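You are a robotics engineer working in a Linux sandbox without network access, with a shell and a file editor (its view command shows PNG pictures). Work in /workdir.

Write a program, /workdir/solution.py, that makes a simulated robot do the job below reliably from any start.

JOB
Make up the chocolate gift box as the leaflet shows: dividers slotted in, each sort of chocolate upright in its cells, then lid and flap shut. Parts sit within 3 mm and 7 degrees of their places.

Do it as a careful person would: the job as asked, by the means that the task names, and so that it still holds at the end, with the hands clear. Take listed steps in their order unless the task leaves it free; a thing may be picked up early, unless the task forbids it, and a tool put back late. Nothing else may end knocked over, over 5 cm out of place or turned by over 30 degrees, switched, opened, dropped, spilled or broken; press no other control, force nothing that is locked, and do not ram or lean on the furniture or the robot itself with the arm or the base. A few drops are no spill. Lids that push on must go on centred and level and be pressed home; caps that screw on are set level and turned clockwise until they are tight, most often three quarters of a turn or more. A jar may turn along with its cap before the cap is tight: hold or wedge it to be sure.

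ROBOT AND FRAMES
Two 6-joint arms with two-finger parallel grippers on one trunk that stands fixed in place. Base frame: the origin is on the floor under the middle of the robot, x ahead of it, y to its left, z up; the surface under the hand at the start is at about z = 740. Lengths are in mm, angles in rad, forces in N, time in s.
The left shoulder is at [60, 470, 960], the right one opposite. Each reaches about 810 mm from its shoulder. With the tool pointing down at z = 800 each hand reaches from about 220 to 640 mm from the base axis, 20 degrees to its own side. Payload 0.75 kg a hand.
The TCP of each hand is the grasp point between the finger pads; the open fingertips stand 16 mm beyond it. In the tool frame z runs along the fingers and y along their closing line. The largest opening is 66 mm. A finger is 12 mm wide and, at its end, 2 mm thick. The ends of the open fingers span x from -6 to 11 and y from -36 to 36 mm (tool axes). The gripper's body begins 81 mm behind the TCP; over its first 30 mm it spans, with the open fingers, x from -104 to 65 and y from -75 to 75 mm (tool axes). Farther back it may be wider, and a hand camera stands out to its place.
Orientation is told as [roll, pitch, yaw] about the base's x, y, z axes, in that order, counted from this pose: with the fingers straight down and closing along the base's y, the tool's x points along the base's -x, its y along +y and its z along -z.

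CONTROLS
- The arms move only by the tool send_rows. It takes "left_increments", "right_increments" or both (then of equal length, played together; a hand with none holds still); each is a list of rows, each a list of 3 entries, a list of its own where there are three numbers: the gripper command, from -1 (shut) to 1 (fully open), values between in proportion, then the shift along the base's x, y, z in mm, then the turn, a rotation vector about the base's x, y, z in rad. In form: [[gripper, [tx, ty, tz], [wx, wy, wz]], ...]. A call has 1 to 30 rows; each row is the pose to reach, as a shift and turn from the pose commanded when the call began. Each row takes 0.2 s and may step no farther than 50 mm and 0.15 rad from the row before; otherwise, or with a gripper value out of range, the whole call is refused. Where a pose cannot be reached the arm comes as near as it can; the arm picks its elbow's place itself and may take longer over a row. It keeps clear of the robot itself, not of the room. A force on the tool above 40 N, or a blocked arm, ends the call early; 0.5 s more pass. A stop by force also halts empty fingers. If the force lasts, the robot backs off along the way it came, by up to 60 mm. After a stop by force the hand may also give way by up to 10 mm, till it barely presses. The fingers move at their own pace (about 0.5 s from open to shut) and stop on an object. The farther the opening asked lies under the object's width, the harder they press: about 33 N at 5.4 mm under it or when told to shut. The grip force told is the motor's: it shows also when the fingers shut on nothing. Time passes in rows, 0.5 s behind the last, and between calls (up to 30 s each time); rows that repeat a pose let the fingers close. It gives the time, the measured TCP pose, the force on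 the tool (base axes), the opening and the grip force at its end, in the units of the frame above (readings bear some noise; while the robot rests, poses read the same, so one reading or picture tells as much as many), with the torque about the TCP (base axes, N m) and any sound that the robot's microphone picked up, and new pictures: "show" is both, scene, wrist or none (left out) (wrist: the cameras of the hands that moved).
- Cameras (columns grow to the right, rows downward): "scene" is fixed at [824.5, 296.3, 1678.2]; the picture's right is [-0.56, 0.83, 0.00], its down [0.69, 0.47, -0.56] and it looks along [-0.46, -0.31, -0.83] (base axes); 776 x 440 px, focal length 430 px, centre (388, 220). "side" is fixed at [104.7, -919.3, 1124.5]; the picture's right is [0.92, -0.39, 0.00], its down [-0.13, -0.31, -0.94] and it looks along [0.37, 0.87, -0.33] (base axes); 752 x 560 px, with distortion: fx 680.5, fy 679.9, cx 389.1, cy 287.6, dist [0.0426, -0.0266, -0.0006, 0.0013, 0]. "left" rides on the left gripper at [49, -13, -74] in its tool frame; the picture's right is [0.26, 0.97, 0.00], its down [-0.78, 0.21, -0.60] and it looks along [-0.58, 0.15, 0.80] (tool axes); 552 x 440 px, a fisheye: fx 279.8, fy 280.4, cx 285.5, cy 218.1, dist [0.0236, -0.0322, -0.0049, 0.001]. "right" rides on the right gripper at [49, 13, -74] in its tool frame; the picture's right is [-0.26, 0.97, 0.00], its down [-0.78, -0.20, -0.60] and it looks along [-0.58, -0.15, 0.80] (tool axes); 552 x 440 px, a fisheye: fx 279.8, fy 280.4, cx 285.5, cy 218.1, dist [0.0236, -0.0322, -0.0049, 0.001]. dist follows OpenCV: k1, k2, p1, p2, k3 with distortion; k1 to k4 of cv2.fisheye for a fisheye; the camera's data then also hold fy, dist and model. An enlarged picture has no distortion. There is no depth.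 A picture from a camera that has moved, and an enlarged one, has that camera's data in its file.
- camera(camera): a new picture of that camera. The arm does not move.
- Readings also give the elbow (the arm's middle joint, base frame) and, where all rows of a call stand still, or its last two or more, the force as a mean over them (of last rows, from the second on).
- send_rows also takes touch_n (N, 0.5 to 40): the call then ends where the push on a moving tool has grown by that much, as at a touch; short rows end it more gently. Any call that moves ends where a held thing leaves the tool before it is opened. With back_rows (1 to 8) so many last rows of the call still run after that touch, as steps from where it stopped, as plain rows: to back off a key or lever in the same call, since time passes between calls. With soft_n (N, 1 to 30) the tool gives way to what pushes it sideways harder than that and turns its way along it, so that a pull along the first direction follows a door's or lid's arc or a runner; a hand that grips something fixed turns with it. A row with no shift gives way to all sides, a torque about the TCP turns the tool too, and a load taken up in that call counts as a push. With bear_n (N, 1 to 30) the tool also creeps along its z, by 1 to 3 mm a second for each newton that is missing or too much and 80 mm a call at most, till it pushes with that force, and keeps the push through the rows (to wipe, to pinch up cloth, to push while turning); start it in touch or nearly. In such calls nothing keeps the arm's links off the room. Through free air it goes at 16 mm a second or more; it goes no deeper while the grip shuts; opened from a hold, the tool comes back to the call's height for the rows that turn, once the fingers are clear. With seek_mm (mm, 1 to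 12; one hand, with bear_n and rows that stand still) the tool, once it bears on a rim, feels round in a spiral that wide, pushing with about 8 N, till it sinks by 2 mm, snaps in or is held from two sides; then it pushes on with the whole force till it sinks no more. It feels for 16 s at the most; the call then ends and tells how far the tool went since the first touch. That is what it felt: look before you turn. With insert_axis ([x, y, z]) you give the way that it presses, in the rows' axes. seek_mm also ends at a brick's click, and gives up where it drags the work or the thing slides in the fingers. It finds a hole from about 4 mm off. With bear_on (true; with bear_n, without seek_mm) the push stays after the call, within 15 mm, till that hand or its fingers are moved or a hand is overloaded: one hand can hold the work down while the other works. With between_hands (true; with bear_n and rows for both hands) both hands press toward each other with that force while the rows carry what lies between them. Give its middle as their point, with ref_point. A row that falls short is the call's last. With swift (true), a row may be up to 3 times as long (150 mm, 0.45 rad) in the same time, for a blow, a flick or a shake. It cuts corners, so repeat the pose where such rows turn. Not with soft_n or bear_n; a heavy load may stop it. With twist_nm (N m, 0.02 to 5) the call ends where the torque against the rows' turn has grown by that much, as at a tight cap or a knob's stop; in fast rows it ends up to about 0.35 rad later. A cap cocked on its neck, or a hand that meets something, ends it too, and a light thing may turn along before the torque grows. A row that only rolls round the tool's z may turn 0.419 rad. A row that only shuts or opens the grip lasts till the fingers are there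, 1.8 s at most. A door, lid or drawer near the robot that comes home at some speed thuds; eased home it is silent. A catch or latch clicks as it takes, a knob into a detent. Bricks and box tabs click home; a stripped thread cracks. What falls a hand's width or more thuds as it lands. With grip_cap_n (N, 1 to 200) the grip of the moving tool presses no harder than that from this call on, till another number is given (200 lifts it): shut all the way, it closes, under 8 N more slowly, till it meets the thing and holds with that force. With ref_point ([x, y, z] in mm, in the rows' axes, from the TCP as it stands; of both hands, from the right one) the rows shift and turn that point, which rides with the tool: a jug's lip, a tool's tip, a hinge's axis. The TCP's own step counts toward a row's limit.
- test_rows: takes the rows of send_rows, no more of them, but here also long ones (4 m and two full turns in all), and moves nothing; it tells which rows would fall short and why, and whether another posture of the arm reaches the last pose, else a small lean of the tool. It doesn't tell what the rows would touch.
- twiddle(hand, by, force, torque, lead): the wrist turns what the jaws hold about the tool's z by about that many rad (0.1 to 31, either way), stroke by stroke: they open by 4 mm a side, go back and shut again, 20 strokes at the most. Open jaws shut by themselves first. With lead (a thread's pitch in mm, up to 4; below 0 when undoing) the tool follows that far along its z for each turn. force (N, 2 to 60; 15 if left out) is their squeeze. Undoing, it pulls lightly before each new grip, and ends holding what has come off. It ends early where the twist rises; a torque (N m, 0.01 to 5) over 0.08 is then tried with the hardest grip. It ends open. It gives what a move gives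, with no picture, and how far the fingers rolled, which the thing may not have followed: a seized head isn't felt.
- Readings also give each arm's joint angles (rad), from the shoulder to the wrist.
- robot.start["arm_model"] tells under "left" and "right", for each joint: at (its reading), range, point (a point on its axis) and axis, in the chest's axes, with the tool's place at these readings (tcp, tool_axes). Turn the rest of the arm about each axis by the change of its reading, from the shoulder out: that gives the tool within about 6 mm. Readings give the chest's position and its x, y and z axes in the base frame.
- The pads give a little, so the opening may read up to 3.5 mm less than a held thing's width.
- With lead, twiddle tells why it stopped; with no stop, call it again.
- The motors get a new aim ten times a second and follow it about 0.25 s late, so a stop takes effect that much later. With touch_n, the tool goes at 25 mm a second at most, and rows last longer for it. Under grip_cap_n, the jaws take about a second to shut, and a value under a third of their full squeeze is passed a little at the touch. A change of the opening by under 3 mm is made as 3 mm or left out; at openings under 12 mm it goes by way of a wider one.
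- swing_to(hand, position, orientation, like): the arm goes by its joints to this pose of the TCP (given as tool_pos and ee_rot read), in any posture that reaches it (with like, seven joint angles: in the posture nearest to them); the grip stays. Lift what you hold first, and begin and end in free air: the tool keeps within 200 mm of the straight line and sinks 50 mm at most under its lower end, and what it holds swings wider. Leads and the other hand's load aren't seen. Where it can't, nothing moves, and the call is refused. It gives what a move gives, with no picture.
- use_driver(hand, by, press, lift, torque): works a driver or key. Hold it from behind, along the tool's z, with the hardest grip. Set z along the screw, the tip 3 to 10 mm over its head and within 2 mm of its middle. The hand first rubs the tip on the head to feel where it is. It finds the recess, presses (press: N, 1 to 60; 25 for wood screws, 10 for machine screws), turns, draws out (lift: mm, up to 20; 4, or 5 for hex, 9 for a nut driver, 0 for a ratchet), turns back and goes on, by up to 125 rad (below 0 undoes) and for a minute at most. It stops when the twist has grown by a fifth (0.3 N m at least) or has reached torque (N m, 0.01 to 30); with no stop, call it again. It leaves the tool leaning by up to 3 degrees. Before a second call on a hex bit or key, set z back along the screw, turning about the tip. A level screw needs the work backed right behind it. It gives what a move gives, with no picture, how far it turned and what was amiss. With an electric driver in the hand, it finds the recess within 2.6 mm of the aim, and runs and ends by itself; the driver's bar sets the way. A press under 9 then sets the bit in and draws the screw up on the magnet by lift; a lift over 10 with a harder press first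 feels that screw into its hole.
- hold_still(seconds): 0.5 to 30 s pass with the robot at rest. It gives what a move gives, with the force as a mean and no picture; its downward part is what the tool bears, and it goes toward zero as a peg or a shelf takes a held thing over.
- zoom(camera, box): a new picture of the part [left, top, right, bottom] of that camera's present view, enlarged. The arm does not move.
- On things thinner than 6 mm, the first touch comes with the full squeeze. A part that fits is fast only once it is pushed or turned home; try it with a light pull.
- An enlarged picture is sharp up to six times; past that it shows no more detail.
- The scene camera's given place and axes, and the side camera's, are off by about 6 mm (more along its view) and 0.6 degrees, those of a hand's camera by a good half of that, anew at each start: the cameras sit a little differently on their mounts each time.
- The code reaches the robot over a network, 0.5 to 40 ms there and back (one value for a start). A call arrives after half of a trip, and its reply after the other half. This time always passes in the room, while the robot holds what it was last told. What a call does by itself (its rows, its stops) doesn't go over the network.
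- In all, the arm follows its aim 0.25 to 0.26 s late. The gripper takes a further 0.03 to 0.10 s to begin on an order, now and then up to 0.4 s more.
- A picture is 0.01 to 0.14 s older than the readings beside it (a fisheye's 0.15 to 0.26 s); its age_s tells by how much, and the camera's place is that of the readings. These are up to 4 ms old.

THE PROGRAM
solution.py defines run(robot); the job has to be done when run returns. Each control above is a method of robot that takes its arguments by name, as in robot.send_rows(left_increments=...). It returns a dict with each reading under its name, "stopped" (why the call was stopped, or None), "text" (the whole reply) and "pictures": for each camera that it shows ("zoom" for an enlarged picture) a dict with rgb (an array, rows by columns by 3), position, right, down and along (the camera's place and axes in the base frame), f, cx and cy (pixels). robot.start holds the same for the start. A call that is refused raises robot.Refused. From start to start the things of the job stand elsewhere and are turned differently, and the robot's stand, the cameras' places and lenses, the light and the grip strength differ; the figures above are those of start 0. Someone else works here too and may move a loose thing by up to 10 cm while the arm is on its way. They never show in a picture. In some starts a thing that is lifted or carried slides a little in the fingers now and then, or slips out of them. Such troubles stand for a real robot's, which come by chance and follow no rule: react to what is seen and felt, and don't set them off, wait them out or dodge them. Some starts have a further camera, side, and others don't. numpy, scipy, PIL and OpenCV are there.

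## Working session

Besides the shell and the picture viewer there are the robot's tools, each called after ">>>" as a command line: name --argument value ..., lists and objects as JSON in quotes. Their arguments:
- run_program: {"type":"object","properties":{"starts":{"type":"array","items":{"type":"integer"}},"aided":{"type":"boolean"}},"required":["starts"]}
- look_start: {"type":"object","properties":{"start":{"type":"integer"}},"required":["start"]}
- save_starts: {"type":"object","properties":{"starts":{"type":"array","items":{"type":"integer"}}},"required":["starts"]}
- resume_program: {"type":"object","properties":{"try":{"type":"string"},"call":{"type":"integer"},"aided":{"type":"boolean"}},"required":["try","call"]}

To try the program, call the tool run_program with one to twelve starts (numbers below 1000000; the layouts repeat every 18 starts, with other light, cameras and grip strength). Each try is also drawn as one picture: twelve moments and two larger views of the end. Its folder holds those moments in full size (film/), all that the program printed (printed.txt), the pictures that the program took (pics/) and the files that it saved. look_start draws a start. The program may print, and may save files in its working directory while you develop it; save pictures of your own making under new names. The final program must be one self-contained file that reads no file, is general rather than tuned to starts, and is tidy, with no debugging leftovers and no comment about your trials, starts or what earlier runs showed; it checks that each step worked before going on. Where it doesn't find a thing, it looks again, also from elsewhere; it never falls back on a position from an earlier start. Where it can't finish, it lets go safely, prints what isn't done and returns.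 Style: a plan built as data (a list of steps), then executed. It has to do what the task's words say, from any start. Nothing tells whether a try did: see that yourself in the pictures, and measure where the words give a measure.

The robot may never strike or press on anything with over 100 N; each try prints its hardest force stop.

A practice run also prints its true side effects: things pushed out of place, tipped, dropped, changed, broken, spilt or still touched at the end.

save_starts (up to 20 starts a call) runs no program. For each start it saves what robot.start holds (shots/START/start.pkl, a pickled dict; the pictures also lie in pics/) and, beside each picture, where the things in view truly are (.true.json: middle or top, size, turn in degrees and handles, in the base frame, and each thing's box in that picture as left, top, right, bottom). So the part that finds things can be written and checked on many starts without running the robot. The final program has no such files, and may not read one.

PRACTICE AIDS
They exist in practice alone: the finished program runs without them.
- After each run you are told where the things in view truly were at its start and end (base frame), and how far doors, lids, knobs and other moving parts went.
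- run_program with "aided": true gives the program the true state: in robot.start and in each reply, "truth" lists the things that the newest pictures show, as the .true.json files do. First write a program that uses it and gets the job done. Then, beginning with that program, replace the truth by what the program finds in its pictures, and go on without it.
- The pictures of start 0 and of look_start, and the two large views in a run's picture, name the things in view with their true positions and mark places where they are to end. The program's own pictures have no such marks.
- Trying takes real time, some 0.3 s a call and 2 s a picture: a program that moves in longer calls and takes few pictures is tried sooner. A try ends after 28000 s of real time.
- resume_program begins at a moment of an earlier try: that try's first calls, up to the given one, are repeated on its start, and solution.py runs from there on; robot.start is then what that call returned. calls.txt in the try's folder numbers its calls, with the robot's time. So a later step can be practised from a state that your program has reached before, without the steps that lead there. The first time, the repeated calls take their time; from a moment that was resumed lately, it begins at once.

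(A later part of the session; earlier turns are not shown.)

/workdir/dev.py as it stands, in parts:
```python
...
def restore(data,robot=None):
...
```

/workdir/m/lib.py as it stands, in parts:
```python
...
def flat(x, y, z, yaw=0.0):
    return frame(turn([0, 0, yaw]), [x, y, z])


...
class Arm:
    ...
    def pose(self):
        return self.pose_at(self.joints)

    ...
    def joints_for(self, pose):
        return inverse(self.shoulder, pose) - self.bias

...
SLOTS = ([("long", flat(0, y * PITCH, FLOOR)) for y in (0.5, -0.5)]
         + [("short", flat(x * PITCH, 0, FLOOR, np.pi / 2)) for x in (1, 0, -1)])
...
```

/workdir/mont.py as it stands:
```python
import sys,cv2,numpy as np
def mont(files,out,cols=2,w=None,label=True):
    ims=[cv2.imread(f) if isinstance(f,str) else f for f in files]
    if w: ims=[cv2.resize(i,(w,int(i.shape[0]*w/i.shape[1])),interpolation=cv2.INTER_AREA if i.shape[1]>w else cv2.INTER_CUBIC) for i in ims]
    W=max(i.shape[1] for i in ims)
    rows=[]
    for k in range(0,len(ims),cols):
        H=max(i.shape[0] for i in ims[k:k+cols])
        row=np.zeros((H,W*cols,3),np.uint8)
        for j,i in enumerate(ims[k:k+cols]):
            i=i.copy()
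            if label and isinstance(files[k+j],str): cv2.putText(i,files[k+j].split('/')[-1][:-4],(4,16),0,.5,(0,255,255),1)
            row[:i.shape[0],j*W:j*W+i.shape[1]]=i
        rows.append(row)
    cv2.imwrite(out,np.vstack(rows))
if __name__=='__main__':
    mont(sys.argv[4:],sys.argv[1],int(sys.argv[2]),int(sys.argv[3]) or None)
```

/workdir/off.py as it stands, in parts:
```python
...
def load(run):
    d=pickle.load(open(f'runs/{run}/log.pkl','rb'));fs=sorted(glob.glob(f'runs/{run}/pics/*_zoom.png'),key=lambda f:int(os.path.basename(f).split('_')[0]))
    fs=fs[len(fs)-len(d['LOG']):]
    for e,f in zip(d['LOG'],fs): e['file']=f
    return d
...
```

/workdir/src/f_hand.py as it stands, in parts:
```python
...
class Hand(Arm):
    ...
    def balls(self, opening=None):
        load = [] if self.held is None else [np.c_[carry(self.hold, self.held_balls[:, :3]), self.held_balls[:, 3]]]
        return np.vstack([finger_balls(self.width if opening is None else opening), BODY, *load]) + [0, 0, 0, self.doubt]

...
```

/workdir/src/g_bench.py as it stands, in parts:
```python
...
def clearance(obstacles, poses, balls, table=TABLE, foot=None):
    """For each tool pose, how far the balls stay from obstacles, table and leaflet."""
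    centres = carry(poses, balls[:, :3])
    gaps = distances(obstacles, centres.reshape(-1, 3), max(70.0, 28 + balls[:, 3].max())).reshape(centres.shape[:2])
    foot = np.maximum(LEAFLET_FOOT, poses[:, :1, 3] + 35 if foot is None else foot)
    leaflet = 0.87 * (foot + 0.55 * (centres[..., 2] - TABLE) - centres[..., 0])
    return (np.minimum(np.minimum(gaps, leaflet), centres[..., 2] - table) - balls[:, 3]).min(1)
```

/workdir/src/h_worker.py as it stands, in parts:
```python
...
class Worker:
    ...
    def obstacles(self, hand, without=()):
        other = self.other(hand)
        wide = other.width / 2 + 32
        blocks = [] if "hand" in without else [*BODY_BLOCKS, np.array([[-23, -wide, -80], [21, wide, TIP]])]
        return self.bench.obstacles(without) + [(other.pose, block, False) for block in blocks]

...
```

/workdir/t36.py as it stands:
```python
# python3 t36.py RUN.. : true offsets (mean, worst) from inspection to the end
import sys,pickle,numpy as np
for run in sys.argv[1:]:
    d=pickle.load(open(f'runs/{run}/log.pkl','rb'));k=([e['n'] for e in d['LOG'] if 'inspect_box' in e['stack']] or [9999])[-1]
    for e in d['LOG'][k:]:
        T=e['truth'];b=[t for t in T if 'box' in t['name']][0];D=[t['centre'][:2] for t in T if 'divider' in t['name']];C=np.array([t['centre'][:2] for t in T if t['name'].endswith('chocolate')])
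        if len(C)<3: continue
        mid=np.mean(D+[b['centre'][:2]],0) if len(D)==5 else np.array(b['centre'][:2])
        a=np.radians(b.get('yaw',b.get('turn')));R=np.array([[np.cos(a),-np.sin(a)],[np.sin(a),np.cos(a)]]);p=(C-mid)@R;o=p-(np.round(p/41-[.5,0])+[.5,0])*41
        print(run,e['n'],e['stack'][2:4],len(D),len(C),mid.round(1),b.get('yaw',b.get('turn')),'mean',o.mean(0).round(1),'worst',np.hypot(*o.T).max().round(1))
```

>>> run_program --starts '[38,52,45,51,39,42]' --aided true

```text
start 38: the program ran to its end; ended at 1729 s after 813 calls; force stops 0; side effects: none; picture: runs/037_start38/film.png
truly, at the start (base frame, mm): chocolate gift box middle [465.0, 182.0, 757.0], turned -119.0 degrees; long divider middle [530.0, 445.0, 766.0], turned -96.0 degrees; long divider middle [488.0, 449.0, 766.0], turned -96.0 degrees; short divider middle [447.0, 453.0, 766.0], turned -96.0 degrees; short divider middle [405.0, 458.0, 766.0], turned -96.0 degrees; short divider middle [363.0, 462.0, 766.0], turned -96.0 degrees; foiled chocolate middle [489.0, -71.0, 768.0], turned 70.0 degrees; star chocolate middle [300.0, -144.0, 753.0], turned -91.0 degrees; nut chocolate middle [456.0, -149.0, 767.0], turned 44.0 degrees; star chocolate middle [361.0, -31.0, 767.0], turned -15.0 degrees; nut chocolate middle [514.0, -27.0, 767.0], turned -90.0 degrees; foiled chocolate middle [324.0, -217.0, 753.0], turned 24.0 degrees; foiled chocolate middle [406.0, -118.0, 768.0], turned 59.0 degrees; nut chocolate middle [468.0, -206.0, 767.0], turned 131.0 degrees; star chocolate middle [584.0, -181.0, 752.0], turned 72.0 degrees; nut chocolate middle [413.0, 87.0, 752.0], turned -65.0 degrees
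truly, at the end (base frame, mm): chocolate gift box middle [330.0, 184.0, 757.0], turned -29.0 degrees; long divider middle [321.0, 166.0, 755.0], turned 151.0 degrees; long divider middle [340.0, 202.0, 755.0], turned 151.0 degrees; short divider middle [295.0, 203.0, 755.0], turned 61.0 degrees; short divider middle [331.0, 184.0, 755.0], turned 61.0 degrees; short divider middle [366.0, 164.0, 755.0], turned 61.0 degrees; foiled chocolate middle [313.0, 194.0, 757.0], turned 26.0 degrees; star chocolate middle [256.0, 176.0, 756.0], turned 170.0 degrees; nut chocolate middle [277.0, 213.0, 756.0], turned -151.0 degrees; star chocolate middle [333.0, 230.0, 756.0], turned 76.0 degrees; nut chocolate middle [369.0, 210.0, 756.0], turned -28.0 degrees; foiled chocolate middle [366.0, 119.0, 757.0], turned 70.0 degrees; foiled chocolate middle [349.0, 174.0, 757.0], turned 134.0 degrees; nut chocolate middle [293.0, 158.0, 756.0], turned 163.0 degrees; star chocolate middle [404.0, 190.0, 756.0], turned -146.0 degrees; nut chocolate middle [385.0, 154.0, 756.0], turned -118.0 degrees
draw the box near: the left arm stopped: stopped in row 6 (left hand): the held thing left the tool; the commanded pose is now the measured one
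pack chocolate 6: the nut chocolate isn't where it was

start 52: the program ran to its end; ended at 541 s after 213 calls; force stops 0; side effects: none; picture: runs/037_start52/film.png
truly, at the start (base frame, mm): chocolate gift box middle [394.0, 142.0, 757.0], turned 110.0 degrees; long divider middle [537.0, 427.0, 766.0], turned -81.0 degrees; long divider middle [496.0, 420.0, 766.0], turned -81.0 degrees; short divider middle [454.0, 414.0, 766.0], turned -81.0 degrees; short divider middle [413.0, 407.0, 766.0], turned -81.0 degrees; short divider middle [371.0, 401.0, 766.0], turned -81.0 degrees; foiled chocolate middle [470.0, -132.0, 768.0], turned -94.0 degrees; star chocolate middle [604.0, -187.0, 753.0], turned -85.0 degrees; nut chocolate middle [526.0, -260.0, 767.0], turned 20.0 degrees; star chocolate middle [344.0, -69.0, 767.0], turned -137.0 degrees; nut chocolate middle [390.0, 10.0, 753.0], turned 2.0 degrees; foiled chocolate middle [464.0, -214.0, 768.0], turned -143.0 degrees; foiled chocolate middle [576.0, -261.0, 753.0], turned -5.0 degrees; nut chocolate middle [383.0, -302.0, 767.0], turned -73.0 degrees; star chocolate middle [311.0, -344.0, 753.0], turned -34.0 degrees; nut chocolate middle [563.0, -20.0, 753.0], turned 3.0 degrees
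truly, at the end (base frame, mm): chocolate gift box middle [337.0, 116.0, 757.0], turned -50.0 degrees; long divider middle [304.0, 315.0, 751.0], turned 134.0 degrees; long divider middle [353.0, 129.0, 755.0], turned -50.0 degrees; short divider middle [454.0, 414.0, 766.0], turned -81.0 degrees; short divider middle [413.0, 407.0, 766.0], turned -81.0 degrees; short divider middle [371.0, 401.0, 766.0], turned -81.0 degrees; foiled chocolate middle [470.0, -132.0, 768.0], turned -94.0 degrees; star chocolate middle [604.0, -187.0, 753.0], turned -85.0 degrees; nut chocolate middle [526.0, -260.0, 767.0], turned 20.0 degrees; star chocolate middle [344.0, -69.0, 767.0], turned -137.0 degrees; nut chocolate middle [390.0, 10.0, 753.0], turned 2.0 degrees; foiled chocolate middle [464.0, -214.0, 768.0], turned -143.0 degrees; foiled chocolate middle [576.0, -261.0, 753.0], turned -5.0 degrees; nut chocolate middle [383.0, -302.0, 767.0], turned -73.0 degrees; star chocolate middle [311.0, -344.0, 753.0], turned -34.0 degrees; nut chocolate middle [563.0, -20.0, 753.0], turned 3.0 degrees
slot in divider 2 (long): the left arm stopped: out of reach
slot in divider 2 (long): the left arm stopped: out of reach
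slot in divider 2 (long): the left arm stopped: out of reach
slot in divider 2 (long): the left arm stopped: out of reach
slot in divider 2 (long): the left arm stopped: out of reach
slot in divider 2 (long): the left arm stopped: out of reach
GAVE UP div1

start 45: the program ran to its end; ended at 2221 s after 992 calls; force stops 0; side effects: none; picture: runs/037_start45/film.png
truly, at the start (base frame, mm): chocolate gift box middle [515.0, 105.0, 757.0], turned 83.0 degrees; long divider middle [582.0, 415.0, 766.0], turned -96.0 degrees; long divider middle [541.0, 419.0, 766.0], turned -96.0 degrees; short divider middle [499.0, 424.0, 766.0], turned -96.0 degrees; short divider middle [457.0, 429.0, 766.0], turned -96.0 degrees; short divider middle [415.0, 433.0, 766.0], turned -96.0 degrees; foiled chocolate middle [500.0, -154.0, 768.0], turned -139.0 degrees; star chocolate middle [670.0, -248.0, 752.0], turned -110.0 degrees; nut chocolate middle [403.0, -230.0, 767.0], turned 145.0 degrees; star chocolate middle [433.0, -154.0, 767.0], turned -87.0 degrees; nut chocolate middle [484.0, -53.0, 767.0], turned -37.0 degrees; foiled chocolate middle [571.0, -265.0, 768.0], turned -106.0 degrees; foiled chocolate middle [558.0, -163.0, 768.0], turned -166.0 degrees; nut chocolate middle [633.0, -173.0, 752.0], turned -94.0 degrees; star chocolate middle [352.0, -258.0, 752.0], turned 110.0 degrees; nut chocolate middle [387.0, -12.0, 754.0], turned 180.0 degrees
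truly, at the end (base frame, mm): chocolate gift box middle [343.0, 124.0, 757.0], turned -19.0 degrees; long divider middle [336.0, 105.0, 755.0], turned 161.0 degrees; long divider middle [350.0, 143.0, 755.0], turned 161.0 degrees; short divider middle [305.0, 137.0, 755.0], turned 71.0 degrees; short divider middle [343.0, 124.0, 755.0], turned 71.0 degrees; short divider middle [381.0, 110.0, 755.0], turned 70.0 degrees; foiled chocolate middle [299.0, 183.0, 757.0], turned 172.0 degrees; star chocolate middle [348.0, 80.0, 756.0], turned 48.0 degrees; nut chocolate middle [285.0, 145.0, 756.0], turned -128.0 degrees; star chocolate middle [338.0, 170.0, 756.0], turned 59.0 degrees; nut chocolate middle [376.0, 156.0, 756.0], turned 49.0 degrees; foiled chocolate middle [387.0, 65.0, 757.0], turned -111.0 degrees; foiled chocolate middle [324.0, 133.0, 757.0], turned -94.0 degrees; nut chocolate middle [401.0, 105.0, 756.0], turned -53.0 degrees; star chocolate middle [414.0, 142.0, 756.0], turned -147.0 degrees; nut chocolate middle [310.0, 92.0, 756.0], turned -53.0 degrees
pack chocolate 8: the right arm stopped: stopped in row 7 (right hand): the held thing left the tool; the commanded pose is now the measured one
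pack chocolate 9: a chocolate doesn't come to stand in its cell
pack chocolate 9: a chocolate doesn't come to stand in its cell

start 51: the program ran to its end; ended at 1359 s after 648 calls; force stops 0; side effects: none; picture: runs/037_start51/film.png
truly, at the start (base frame, mm): chocolate gift box middle [398.0, 46.0, 757.0], turned -166.0 degrees; long divider middle [485.0, 337.0, 766.0], turned -91.0 degrees; long divider middle [443.0, 337.0, 766.0], turned -91.0 degrees; short divider middle [401.0, 338.0, 766.0], turned -91.0 degrees; short divider middle [359.0, 338.0, 766.0], turned -91.0 degrees; short divider middle [317.0, 339.0, 766.0], turned -91.0 degrees; foiled chocolate middle [380.0, -390.0, 753.0], turned -178.0 degrees; star chocolate middle [458.0, -232.0, 767.0], turned 12.0 degrees; nut chocolate middle [407.0, -309.0, 767.0], turned -127.0 degrees; star chocolate middle [336.0, -127.0, 767.0], turned -90.0 degrees; nut chocolate middle [388.0, -182.0, 767.0], turned 57.0 degrees; foiled chocolate middle [272.0, -361.0, 753.0], turned 172.0 degrees; foiled chocolate middle [507.0, -320.0, 768.0], turned -20.0 degrees; nut chocolate middle [540.0, -249.0, 752.0], turned -1.0 degrees; star chocolate middle [325.0, -221.0, 767.0], turned 53.0 degrees; nut chocolate middle [427.0, -32.0, 752.0], turned -87.0 degrees
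truly, at the end (base frame, mm): chocolate gift box middle [333.0, 47.0, 757.0], turned -31.0 degrees; long divider middle [323.0, 30.0, 755.0], turned -31.0 degrees; long divider middle [344.0, 64.0, 755.0], turned -31.0 degrees; short divider middle [299.0, 68.0, 755.0], turned -121.0 degrees; short divider middle [333.0, 47.0, 755.0], turned 59.0 degrees; short divider middle [368.0, 26.0, 755.0], turned 59.0 degrees; foiled chocolate middle [351.0, 36.0, 757.0], turned 135.0 degrees; star chocolate middle [259.0, 45.0, 756.0], turned 177.0 degrees; nut chocolate middle [385.0, 16.0, 756.0], turned 144.0 degrees; star chocolate middle [337.0, 94.0, 756.0], turned 75.0 degrees; nut chocolate middle [372.0, 73.0, 756.0], turned 57.0 degrees; foiled chocolate middle [316.0, 58.0, 757.0], turned 38.0 degrees; foiled chocolate middle [302.0, 115.0, 757.0], turned 86.0 degrees; nut chocolate middle [282.0, 79.0, 756.0], turned -31.0 degrees; star chocolate middle [407.0, 51.0, 756.0], turned -36.0 degrees; nut chocolate middle [293.0, 22.0, 756.0], turned 22.0 degrees
pack chocolate 10: the right arm stopped: stopped in row 10 (right hand): the held thing left the tool; the commanded pose is now the measured one

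start 39: the program ran to its end; ended at 1327 s after 669 calls; force stops 0; side effects: none; picture: runs/037_start39/film.png
truly, at the start (base frame, mm): chocolate gift box middle [481.0, 5.0, 757.0], turned 111.0 degrees; long divider middle [594.0, 266.0, 766.0], turned -92.0 degrees; long divider middle [552.0, 268.0, 766.0], turned -92.0 degrees; short divider middle [510.0, 269.0, 766.0], turned -92.0 degrees; short divider middle [468.0, 271.0, 766.0], turned -92.0 degrees; short divider middle [426.0, 272.0, 766.0], turned -92.0 degrees; foiled chocolate middle [397.0, -148.0, 768.0], turned -178.0 degrees; star chocolate middle [499.0, -271.0, 767.0], turned 63.0 degrees; nut chocolate middle [360.0, -411.0, 752.0], turned 116.0 degrees; star chocolate middle [446.0, -157.0, 767.0], turned -104.0 degrees; nut chocolate middle [440.0, -241.0, 767.0], turned -76.0 degrees; foiled chocolate middle [558.0, -252.0, 768.0], turned -48.0 degrees; foiled chocolate middle [367.0, -311.0, 753.0], turned 113.0 degrees; nut chocolate middle [479.0, -350.0, 767.0], turned 162.0 degrees; star chocolate middle [650.0, -240.0, 753.0], turned 105.0 degrees; nut chocolate middle [618.0, -432.0, 753.0], turned -163.0 degrees
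truly, at the end (base frame, mm): chocolate gift box middle [348.0, 44.0, 757.0], turned -31.0 degrees; long divider middle [338.0, 26.0, 755.0], turned -32.0 degrees; long divider middle [359.0, 61.0, 755.0], turned -31.0 degrees; short divider middle [313.0, 65.0, 755.0], turned -121.0 degrees; short divider middle [348.0, 44.0, 755.0], turned 59.0 degrees; short divider middle [382.0, 22.0, 755.0], turned 59.0 degrees; foiled chocolate middle [315.0, 109.0, 757.0], turned -30.0 degrees; star chocolate middle [422.0, 45.0, 756.0], turned 62.0 degrees; nut chocolate middle [400.0, 11.0, 756.0], turned 70.0 degrees; star chocolate middle [351.0, 90.0, 756.0], turned -105.0 degrees; nut chocolate middle [386.0, 66.0, 756.0], turned -167.0 degrees; foiled chocolate middle [379.0, -24.0, 757.0], turned -50.0 degrees; foiled chocolate middle [365.0, 32.0, 757.0], turned -142.0 degrees; nut chocolate middle [295.0, 75.0, 756.0], turned -94.0 degrees; star chocolate middle [344.0, -2.0, 756.0], turned 148.0 degrees; nut chocolate middle [309.0, 19.0, 756.0], turned -176.0 degrees
pack chocolate 8: the nut chocolate isn't where it was

start 42: the program ran to its end; ended at 1130 s after 584 calls; force stops 0; side effects: none; picture: runs/037_start42/film.png
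truly, at the start (base frame, mm): chocolate gift box middle [401.0, 5.0, 757.0], turned -65.0 degrees; long divider middle [482.0, 292.0, 766.0], turned -83.0 degrees; long divider middle [440.0, 286.0, 766.0], turned -83.0 degrees; short divider middle [398.0, 281.0, 766.0], turned -83.0 degrees; short divider middle [357.0, 276.0, 766.0], turned -83.0 degrees; short divider middle [315.0, 270.0, 766.0], turned -83.0 degrees; foiled chocolate middle [272.0, -275.0, 753.0], turned 86.0 degrees; star chocolate middle [508.0, -322.0, 767.0], turned 17.0 degrees; nut chocolate middle [397.0, -309.0, 767.0], turned 155.0 degrees; star chocolate middle [405.0, -240.0, 767.0], turned 1.0 degrees; nut chocolate middle [501.0, -136.0, 767.0], turned 123.0 degrees; foiled chocolate middle [400.0, -363.0, 768.0], turned -90.0 degrees; foiled chocolate middle [464.0, -363.0, 768.0], turned -90.0 degrees; nut chocolate middle [267.0, -371.0, 752.0], turned -47.0 degrees; star chocolate middle [445.0, -285.0, 767.0], turned -167.0 degrees; nut chocolate middle [389.0, -443.0, 753.0], turned 178.0 degrees
truly, at the end (base frame, mm): chocolate gift box middle [337.0, -6.0, 757.0], turned -18.0 degrees; long divider middle [331.0, -25.0, 755.0], turned -18.0 degrees; long divider middle [344.0, 13.0, 755.0], turned -18.0 degrees; short divider middle [299.0, 6.0, 755.0], turned -108.0 degrees; short divider middle [337.0, -6.0, 755.0], turned 72.0 degrees; short divider middle [376.0, -19.0, 755.0], turned 72.0 degrees; foiled chocolate middle [382.0, -64.0, 757.0], turned 35.0 degrees; star chocolate middle [345.0, -51.0, 756.0], turned 103.0 degrees; nut chocolate middle [280.0, 13.0, 756.0], turned 152.0 degrees; star chocolate middle [409.0, 13.0, 756.0], turned -93.0 degrees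; nut chocolate middle [370.0, 25.0, 756.0], turned -166.0 degrees; foiled chocolate middle [319.0, 0.0, 757.0], turned 176.0 degrees; foiled chocolate middle [357.0, -12.0, 757.0], turned -78.0 degrees; nut chocolate middle [396.0, -24.0, 756.0], turned 54.0 degrees; star chocolate middle [266.0, -26.0, 756.0], turned -170.0 degrees; nut chocolate middle [306.0, -40.0, 756.0], turned -166.0 degrees
```

```bash
cd /workdir; for s in 52 38 45 51 39 42; do echo "== $s"; grep '!!\|heard\|   flap' runs/037_start$s/dbg.txt | sed 's/Trouble//;s/stopped in row//;s/the commanded pose is now the measured one//' | cut -c1-230; done; python3 t36.py 037_start38 037_start45 037_start51 037_start39 037_start42 2>&1 | cut -c1-200; cat > t60.py <<'EOF'
exec(open('off.py').read())
np.set_printoptions(precision=2)
d=load('037_start52')
for k,v in d['CK'].items():
    if k.startswith('fail') or k=='div0':
        w=restore(v[1]);print(k,v[0],w.bench.box[:2,3])
        for h in w.hands: print('  ',h.name,h.joints,h.pose[:3,3],h.adrift,h.opening,h.width)
EOF
python3 t60.py | head -12
```

```text
== 52
!! ('the left arm stopped: out of reach') ['seat_divider', 'insert_divider', 'travel', 'travel', 'follow', 'follow', 'play'] call 144 pic 50
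!! ('the left arm stopped: out of reach') ['seat_divider', 'insert_divider', 'travel', 'travel', 'follow', 'follow', 'play'] call 156 pic 52
!! ('the left arm stopped: out of reach') ['seat_divider', 'insert_divider', 'travel', 'travel', 'follow', 'follow', 'play'] call 168 pic 54
!! ('the left arm stopped: out of reach') ['seat_divider', 'insert_divider', 'travel', 'travel', 'follow', 'follow', 'play'] call 180 pic 56
!! ('the left arm stopped: out of reach') ['seat_divider', 'insert_divider', 'travel', 'travel', 'follow', 'follow', 'play'] call 192 pic 58
!! ('the left arm stopped: out of reach') ['seat_divider', 'insert_divider', 'travel', 'travel', 'follow', 'follow', 'play'] call 204 pic 60
== 38
!! ('the left arm stopped:  6 (left hand): the held thing left the tool; ') ['draw_box_near', 'carry_box', 'move', 'follow', 'follow', 'play'] call 65 pic 23
!! ("the nut chocolate isn't where it was") ['pack_chocolate', 'pick_chocolate', 'see_chocolate'] call 461 pic 133
    1692.6 heard: thud
    1717.0 heard: click
   flap 2 True
== 45
!! ('the right arm stopped:  7 (right hand): the held thing left the tool; ') ['pack_chocolate', 'pick_chocolate', 'move', 'follow', 'follow', 'play'] call 452 pic 123
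!! ("a chocolate doesn't come to stand in its cell") ['pack_chocolate'] call 635 pic 161
!! ("a chocolate doesn't come to stand in its cell") ['pack_chocolate'] call 755 pic 190
    2175.4 heard: thud
    2207.1 heard: click
   flap 2 True
== 51
!! ('the right arm stopped:  10 (right hand): the held thing left the tool; ') ['pack_chocolate', 'set_in_cell', 'travel', 'travel', 'follow', 'follow', 'play'] call 484 pic 133
    1311.2 heard: thud
    1344.8 heard: click
   flap 2 True
== 39
!! ("the nut chocolate isn't where it was") ['pack_chocolate', 'pick_chocolate', 'see_chocolate'] call 445 pic 119
    1276.5 heard: thud
    1312.3 heard: click
   flap 2 True
== 42
    1081.6 heard: thud
    1115.1 heard: click
   flap 2 True
037_start38 194 ['look_into_box', 'inspect_box'] 5 10 [329.2 182. ] -29.0 mean [0.5 0.2] worst 1.1
037_start38 195 ['begin_stroke', 'shut_lid'] 5 10 [329.2 182. ] -29.0 mean [0.5 0.2] worst 1.1
037_start38 196 ['see_lid', 'shut_lid'] 5 10 [329.2 182. ] -29.0 mean [0.5 0.2] worst 1.1
037_start38 197 ['begin_stroke', 'shut_flap'] 5 10 [329.2 182. ] -29.0 mean [0.5 0.2] worst 1.1
037_start38 198 ['see_lid', 'shut_flap'] 5 10 [330.5 183.8] -29.0 mean [0.4 0.2] worst 2.0
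037_start45 231 ['check_cell', 'settle_cell'] 5 10 [342.2 122.5] -20.0 mean [0.2 0.8] worst 1.9
037_start45 232 ['begin_stroke', 'shut_lid'] 5 10 [342.2 122.5] -20.0 mean [0.2 0.8] worst 1.9
037_start45 233 ['see_lid', 'shut_lid'] 5 10 [342.2 122.5] -20.0 mean [0.2 0.8] worst 1.9
037_start45 234 ['begin_stroke', 'shut_flap'] 5 10 [342.2 122.5] -20.0 mean [0.2 0.8] worst 1.9
037_start45 235 ['see_lid', 'shut_flap'] 5 10 [343.  123.8] -19.0 mean [-0.2  0.7] worst 2.5
037_start51 166 ['look_into_box', 'inspect_box'] 5 10 [332.3  45. ] -31.0 mean [-0.3 -0.1] worst 1.7
037_start51 167 ['begin_stroke', 'shut_lid'] 5 10 [332.3  45. ] -31.0 mean [-0.3 -0.1] worst 1.7
037_start51 168 ['see_lid', 'shut_lid'] 5 10 [332.3  45. ] -31.0 mean [-0.3 -0.1] worst 1.7
037_start51 169 ['begin_stroke', 'shut_flap'] 5 10 [332.3  45. ] -31.0 mean [-0.3 -0.1] worst 1.7
037_start51 170 ['see_lid', 'shut_flap'] 5 10 [333.3  47. ] -31.0 mean [-0.4  0.5] worst 1.7
037_start39 160 ['look_into_box', 'inspect_box'] 5 10 [344.2  37.7] -31.0 mean [ 0.1 -0.4] worst 2.2
037_start39 161 ['begin_stroke', 'shut_lid'] 5 10 [344.2  37.7] -31.0 mean [ 0.1 -0.4] worst 2.2
037_start39 162 ['see_lid', 'shut_lid'] 5 10 [344.2  37.7] -31.0 mean [ 0.1 -0.4] worst 2.2
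037_start39 163 ['begin_stroke', 'shut_flap'] 5 10 [344.2  37.7] -31.0 mean [ 0.1 -0.4] worst 2.2
037_start39 164 ['see_lid', 'shut_flap'] 5 10 [348.   43.7] -31.0 mean [-0. -1.] worst 2.4
037_start42 145 ['look_into_box', 'inspect_box'] 5 10 [336.3  -9.2] -18.0 mean [ 0.4 -0.2] worst 1.6
037_start42 146 ['begin_stroke', 'shut_lid'] 5 10 [336.3  -9.2] -18.0 mean [ 0.4 -0.2] worst 1.6
037_start42 147 ['see_lid', 'shut_lid'] 5 10 [336.3  -9.2] -18.0 mean [ 0.4 -0.2] worst 1.6
037_start42 148 ['begin_stroke', 'shut_flap'] 5 10 [336.3  -9.2] -18.0 mean [ 0.4 -0.2] worst 1.6
037_start42 149 ['see_lid', 'shut_flap'] 5 10 [337.3  -6.2] -18.0 mean [0.4 0. ] worst 1.6
div0 131 [337.74 115.89]
   left [-0.86  0.55  1.62 -0.01  0.98  0.09] [354.64 128.22 816.97] False 12 11.9
   right [ 1.    0.39  1.72  0.49  0.44 -0.71] [321.82  10.3  907.57] False 66.0 65.9
fail7 144 [337.74 115.89]
   left [-0.94  0.47  1.71  0.01  0.97  3.05] [315.46 122.41 830.35] True 0 1.8
   right [ 1.    0.38  1.72  0.49  0.43 -0.72] [323.31   8.22 912.76] False 66.0 65.9
fail8 156 [338.6  119.79]
   left [-0.95  0.49  1.6   0.    1.06  3.06] [323.94 103.97 849.01] True 0 1.8
   right [ 1.    0.39  1.71  0.47  0.44 -0.69] [324.22   9.54 911.  ] False 66.0 65.9
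fail9 168 [338.4  119.11]
   left [-0.95  0.49  1.59  0.    1.07  3.06] [324.04 104.47 849.41] True 0 1.8
   right [ 0.99  0.38  1.72  0.49  0.43 -0.71] [323.5    8.45 911.77] False 66.0 65.9
```

View /workdir/runs/037_start52/film.png

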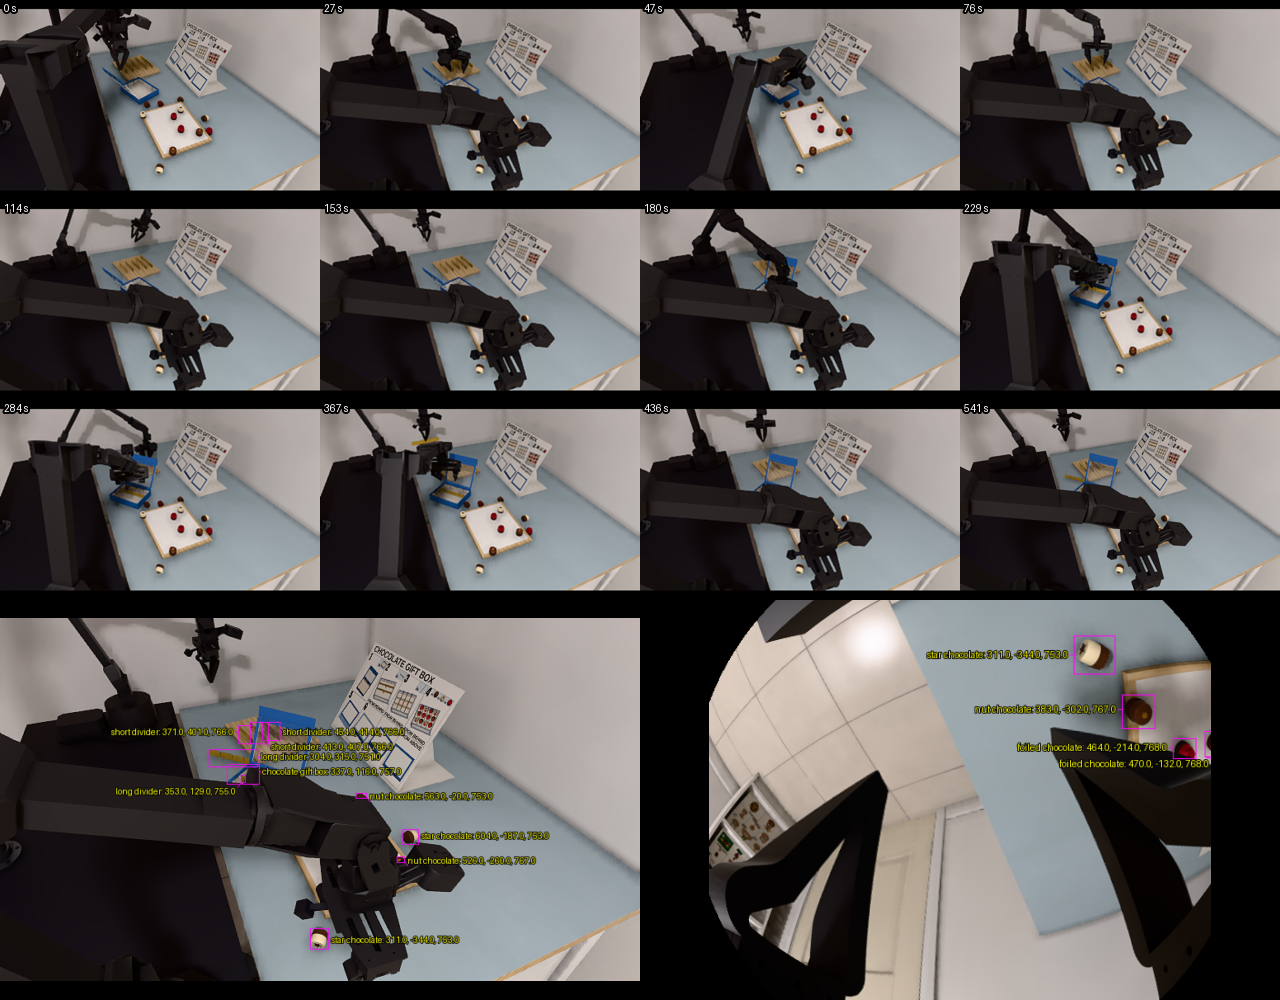

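```bash
cd /workdir && cat > t60.py <<'EOF'
exec(open('off.py').read())
np.set_printoptions(precision=2)
d=load('037_start52');w=restore(d['CK']['fail7'][1]);h=w.left
kind,place=SLOTS[1];P=w.bench.box@np.array([place,place@flat(0,0,0,np.pi)])@inv(h.hold);B=h.balls()[:-len(h.held_balls)]
print(h.joints_for(P)[:,5],clearance(w.obstacles(h),P,B),clearance(w.obstacles(h,['hand']),P,B))
EOF
python3 t60.py; awk '/choc7 call/,/choc9 call/' runs/037_start45/dbg.txt | grep -v 'settle\|placed\|   hold' | sed 's/np.float64//;s/np.False_//' | awk '{ if ($1=="see") {printf "%s\n", substr($0,1,140)} else print substr($0,1,110)}' | head -90
```

```text
[ 3.13 -0.01] [ 13.   -14.17] [13. 13.]
== choc7 call 442 pic 122 t 896.0 real 957 cpu 62
   see foil [ 564.9 -261.6  768.6] [ 0. -0.  1.] 1.7849085271712966 4.1 ('right', (-22.0), 44, )
      grip right 0.0 26.2 5.7 [ 562.5 -264.1  789.9] call 451
!! Trouble('the right arm stopped: stopped in row 7 (right hand): the held thing left the tool; the commanded 
   see nut [375.8 -14.4 753.6] [-0. -1. -0.] 4.263932569332951 14.9 ('left', (-105.0), 44, )
      grip left 0.0 26.2 6.7 [374.5 -12.5 771.1] call 489
   spot left [312.9 372.9 753.5] [0.7 0.7 0. ]
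      grip left 40.2 40.2 0.0 [319.8 379.1 771.7] call 495
   see foil [359.  -79.1 753.5] [-1.  0.  0.] 2.3748423912574026 9.7 ('right', (60.0), 44, )
      grip right 0.0 26.2 4.8 [349.  -77.5 767.6] call 506
   spot right [ 418.3 -359.   742.7] [ 0.2 -0.1  1. ]
      grip right 40.2 40.2 0.1 [ 413.5 -355.   771.3] call 512
   see foil [ 421.1 -352.6  753.6] [ 0. -0.  1.] 2.7858467324284675 4.4 ('right', (-22.0), 44, )
      grip right 0.0 26.2 5.7 [ 423.9 -356.3  774.1] call 519
   cell [0.  0.2 9.2 0.  0.1 0.1] 26.2 yaw 75
      grip right 29.8 30.1 0.1 [352.5 114.4 786.9] call 535
== choc8 call 538 pic 143 t 1118.2 real 1172 cpu 88
   see nut [320.4 377.2 753.7] [-0.7 -0.7 -0. ] 0.8169581578529233 16.6 ('left', (90.0), 44, )
   see nut [319.7 379.9 753.6] [-0.7 -0.7  0. ] 1.5878108887008011 14.4 ('left', (90.0), 44, )
      grip left 0.0 26.2 5.7 [318.1 376.5 768.8] call 547
   spot left [312.9 372.9 753.5] [0.7 0.7 0. ]
      grip left 40.2 40.2 0.0 [323.8 385.9 769.3] call 553
   see nut [319.3 378.  753.7] [-0.7 -0.7  0. ] 2.7070495816857374 15.1 ('left', (-105.0), 44, )
      grip left 0.0 26.2 5.1 [319.9 380.3 770.1] call 562
   spot left [312.9 372.9 753.5] [0.7 0.7 0. ]
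      grip left 40.2 40.2 0.1 [321.2 378.5 773.3] call 568
   see nut [319.6 375.8 753.6] [-0.7 -0.7 -0. ] 0.8401913062172071 16.6 ('left', (90.0), 44, )
   see nut [319.4 378.5 753.6] [-0.7 -0.7  0. ] 1.3367977477830664 14.4 ('left', (90.0), 44, )
      grip left 0.0 26.2 7.0 [318.2 377.4 768. ] call 576
   spot left [312.9 372.9 753.5] [0.7 0.7 0. ]
      grip left 40.2 40.2 0.1 [323.6 382.2 768.2] call 582
   see nut [317.2 378.7 753.7] [-0.7 -0.7  0. ] 3.2844248687391655 15.1 ('left', (-105.0), 44, )
      grip left 0.0 26.2 5.3 [317.9 380.8 769.7] call 588
   spot left [312.9 372.9 753.5] [0.7 0.7 0. ]
      grip left 40.2 40.2 0.0 [321.6 379.1 770.1] call 594
   see nut [322.9 372.9 753.7] [-0.7 -0.7 -0. ] 0.9026951539326546 16.6 ('left', (90.0), 44, )
   see nut [322.6 375.7 753.6] [-0.7 -0.7  0. ] 1.6081589732636985 14.4 ('left', (90.0), 44, )
      grip left 0.0 26.2 5.8 [321.3 373.1 768.4] call 602
   spot left [312.9 372.9 753.5] [0.7 0.7 0. ]
      grip left 40.2 40.2 0.0 [323.4 383.7 768.9] call 608
   see nut [320.1 376.6 753.7] [-0.7 -0.7  0. ] 3.048250425966444 15.1 ('left', (-105.0), 44, )
      grip left 0.0 26.2 5.9 [321.1 378.7 769.8] call 614
   spot left [312.9 372.9 753.5] [0.7 0.7 0. ]
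      grip left 40.2 40.2 0.0 [320.4 379.9 771.2] call 620
   see nut [319.5 375.8 753.6] [-0.7 -0.7 -0. ] 1.0763937732079967 16.6 ('left', (90.0), 44, )
   see nut [319.2 378.8 753.6] [-0.7 -0.7  0. ] 1.7064046321409023 14.4 ('left', (90.0), 44, )
      grip left 0.0 26.2 4.9 [317.3 376.5 769. ] call 628
   spot left [312.9 372.9 753.5] [0.7 0.7 0. ]
      grip left 40.2 40.2 0.1 [323.8 382.3 768.9] call 634
!! Trouble("a chocolate doesn't come to stand in its cell") ['pack_chocolate'] call 635 pic 161
   see nut [321.2 375.1 753.7] [-0.7 -0.7  0. ] 3.27955163348156 15.1 ('left', (-105.0), 44, )
      grip left 0.0 26.2 5.4 [322.5 377.  769.6] call 670
   spot left [312.9 372.9 753.5] [ 0.7  0.7 -0. ]
      grip left 40.2 40.2 0.0 [321.3 381.4 770.9] call 676
   see nut [321.8 374.9 753.7] [-0.7 -0.7 -0. ] 1.0355467611144604 16.6 ('left', (90.0), 44, )
   see nut [321.1 377.8 753.6] [-0.7 -0.7  0. ] 1.6920224721984596 14.4 ('left', (90.0), 44, )
      grip left 0.0 26.2 3.9 [320.1 375.6 768.8] call 684
   spot left [312.9 372.9 753.5] [0.7 0.7 0. ]
      grip left 40.2 40.2 0.0 [322.9 383.8 769.1] call 690
   see nut [319.2 378.3 753.7] [-0.7 -0.7  0. ] 3.3930933551225735 15.1 ('left', (-105.0), 44, )
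      grip left 0.0 26.2 5.8 [321.9 380.2 769.9] call 696
   spot left [312.9 372.9 753.5] [0.7 0.7 0. ]
      grip left 40.2 40.2 0.0 [320.  379.7 771.2] call 702
   see nut [319.3 374.6 753.7] [-0.7 -0.7 -0. ] 1.0068025943147632 16.6 ('left', (90.0), 44, )
   see nut [318.8 377.7 753.6] [-0.7 -0.7  0. ] 1.6602996301651274 14.4 ('left', (90.0), 44, )
      grip left 0.0 26.2 5.1 [318.  376.4 769. ] call 710
   spot left [312.9 372.9 753.5] [0.7 0.7 0. ]
      grip left 40.2 40.2 0.0 [323.8 382.6 769.4] call 716
   see nut [321.1 378.1 753.7] [-0.7 -0.7  0. ] 2.939595313788004 15.1 ('left', (-105.0), 44, )
      grip left 0.0 26.2 5.4 [323.8 380.4 769. ] call 722
   spot left [312.9 372.9 753.5] [0.7 0.7 0. ]
      grip left 40.2 40.2 0.0 [319.5 380.2 769.5] call 728
   see nut [319.7 377.  753.7] [-0.7 -0.7 -0. ] 0.8368801185962411 16.6 ('left', (90.0), 44, )
   see nut [319.  379.9 753.6] [-0.7 -0.7  0. ] 1.370063331321603 14.4 ('left', (90.0), 44, )
      grip left 0.0 26.2 5.3 [318.4 378.9 769.3] call 736
   spot left [312.9 372.9 753.5] [0.7 0.7 0. ]
      grip left 40.2 40.2 0.0 [323.8 382.8 768.2] call 742
   see nut [318.1 379.9 753.7] [-0.7 -0.7  0. ] 3.20607337789977 15.1 ('left', (-105.0), 44, )
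      grip left 0.0 26.2 5.2 [319.4 381.6 769.6] call 748
   spot left [312.9 372.9 753.5] [0.7 0.7 0. ]
      grip left 40.2 40.2 0.0 [321.4 381.6 770.7] call 754
!! Trouble("a chocolate doesn't come to stand in its cell") ['pack_chocolate'] call 755 pic 190
   see nut [313.8 375.6 753.8] [-0.7 -0.7 -0. ] 0.8052071732214472 14.3 ('left', (-90.0), 44, )
      grip left 0.0 26.2 5.3 [312.1 374.1 768.1] call 788
   spot left [310.3 382.6 753.5] [ 1.  -0.3  0. ]
      grip left 40.2 40.2 0.0 [323.3 379.9 768. ] call 794
   see nut [321.3 379.7 753.7] [ 1.  -0.3 -0. ] 1.3012864686959347 9.6 ('left', (-52.0), 44, )
      grip left 0.0 26.2 3.0 [335.6 376.  765.1] call 800
   spot left [340.5 -18.1 742.7] [-0.1 -0.2  1. ]
      grip left 40.6 40.6 0.2 [344.5 -12.9 772.3] call 807
```

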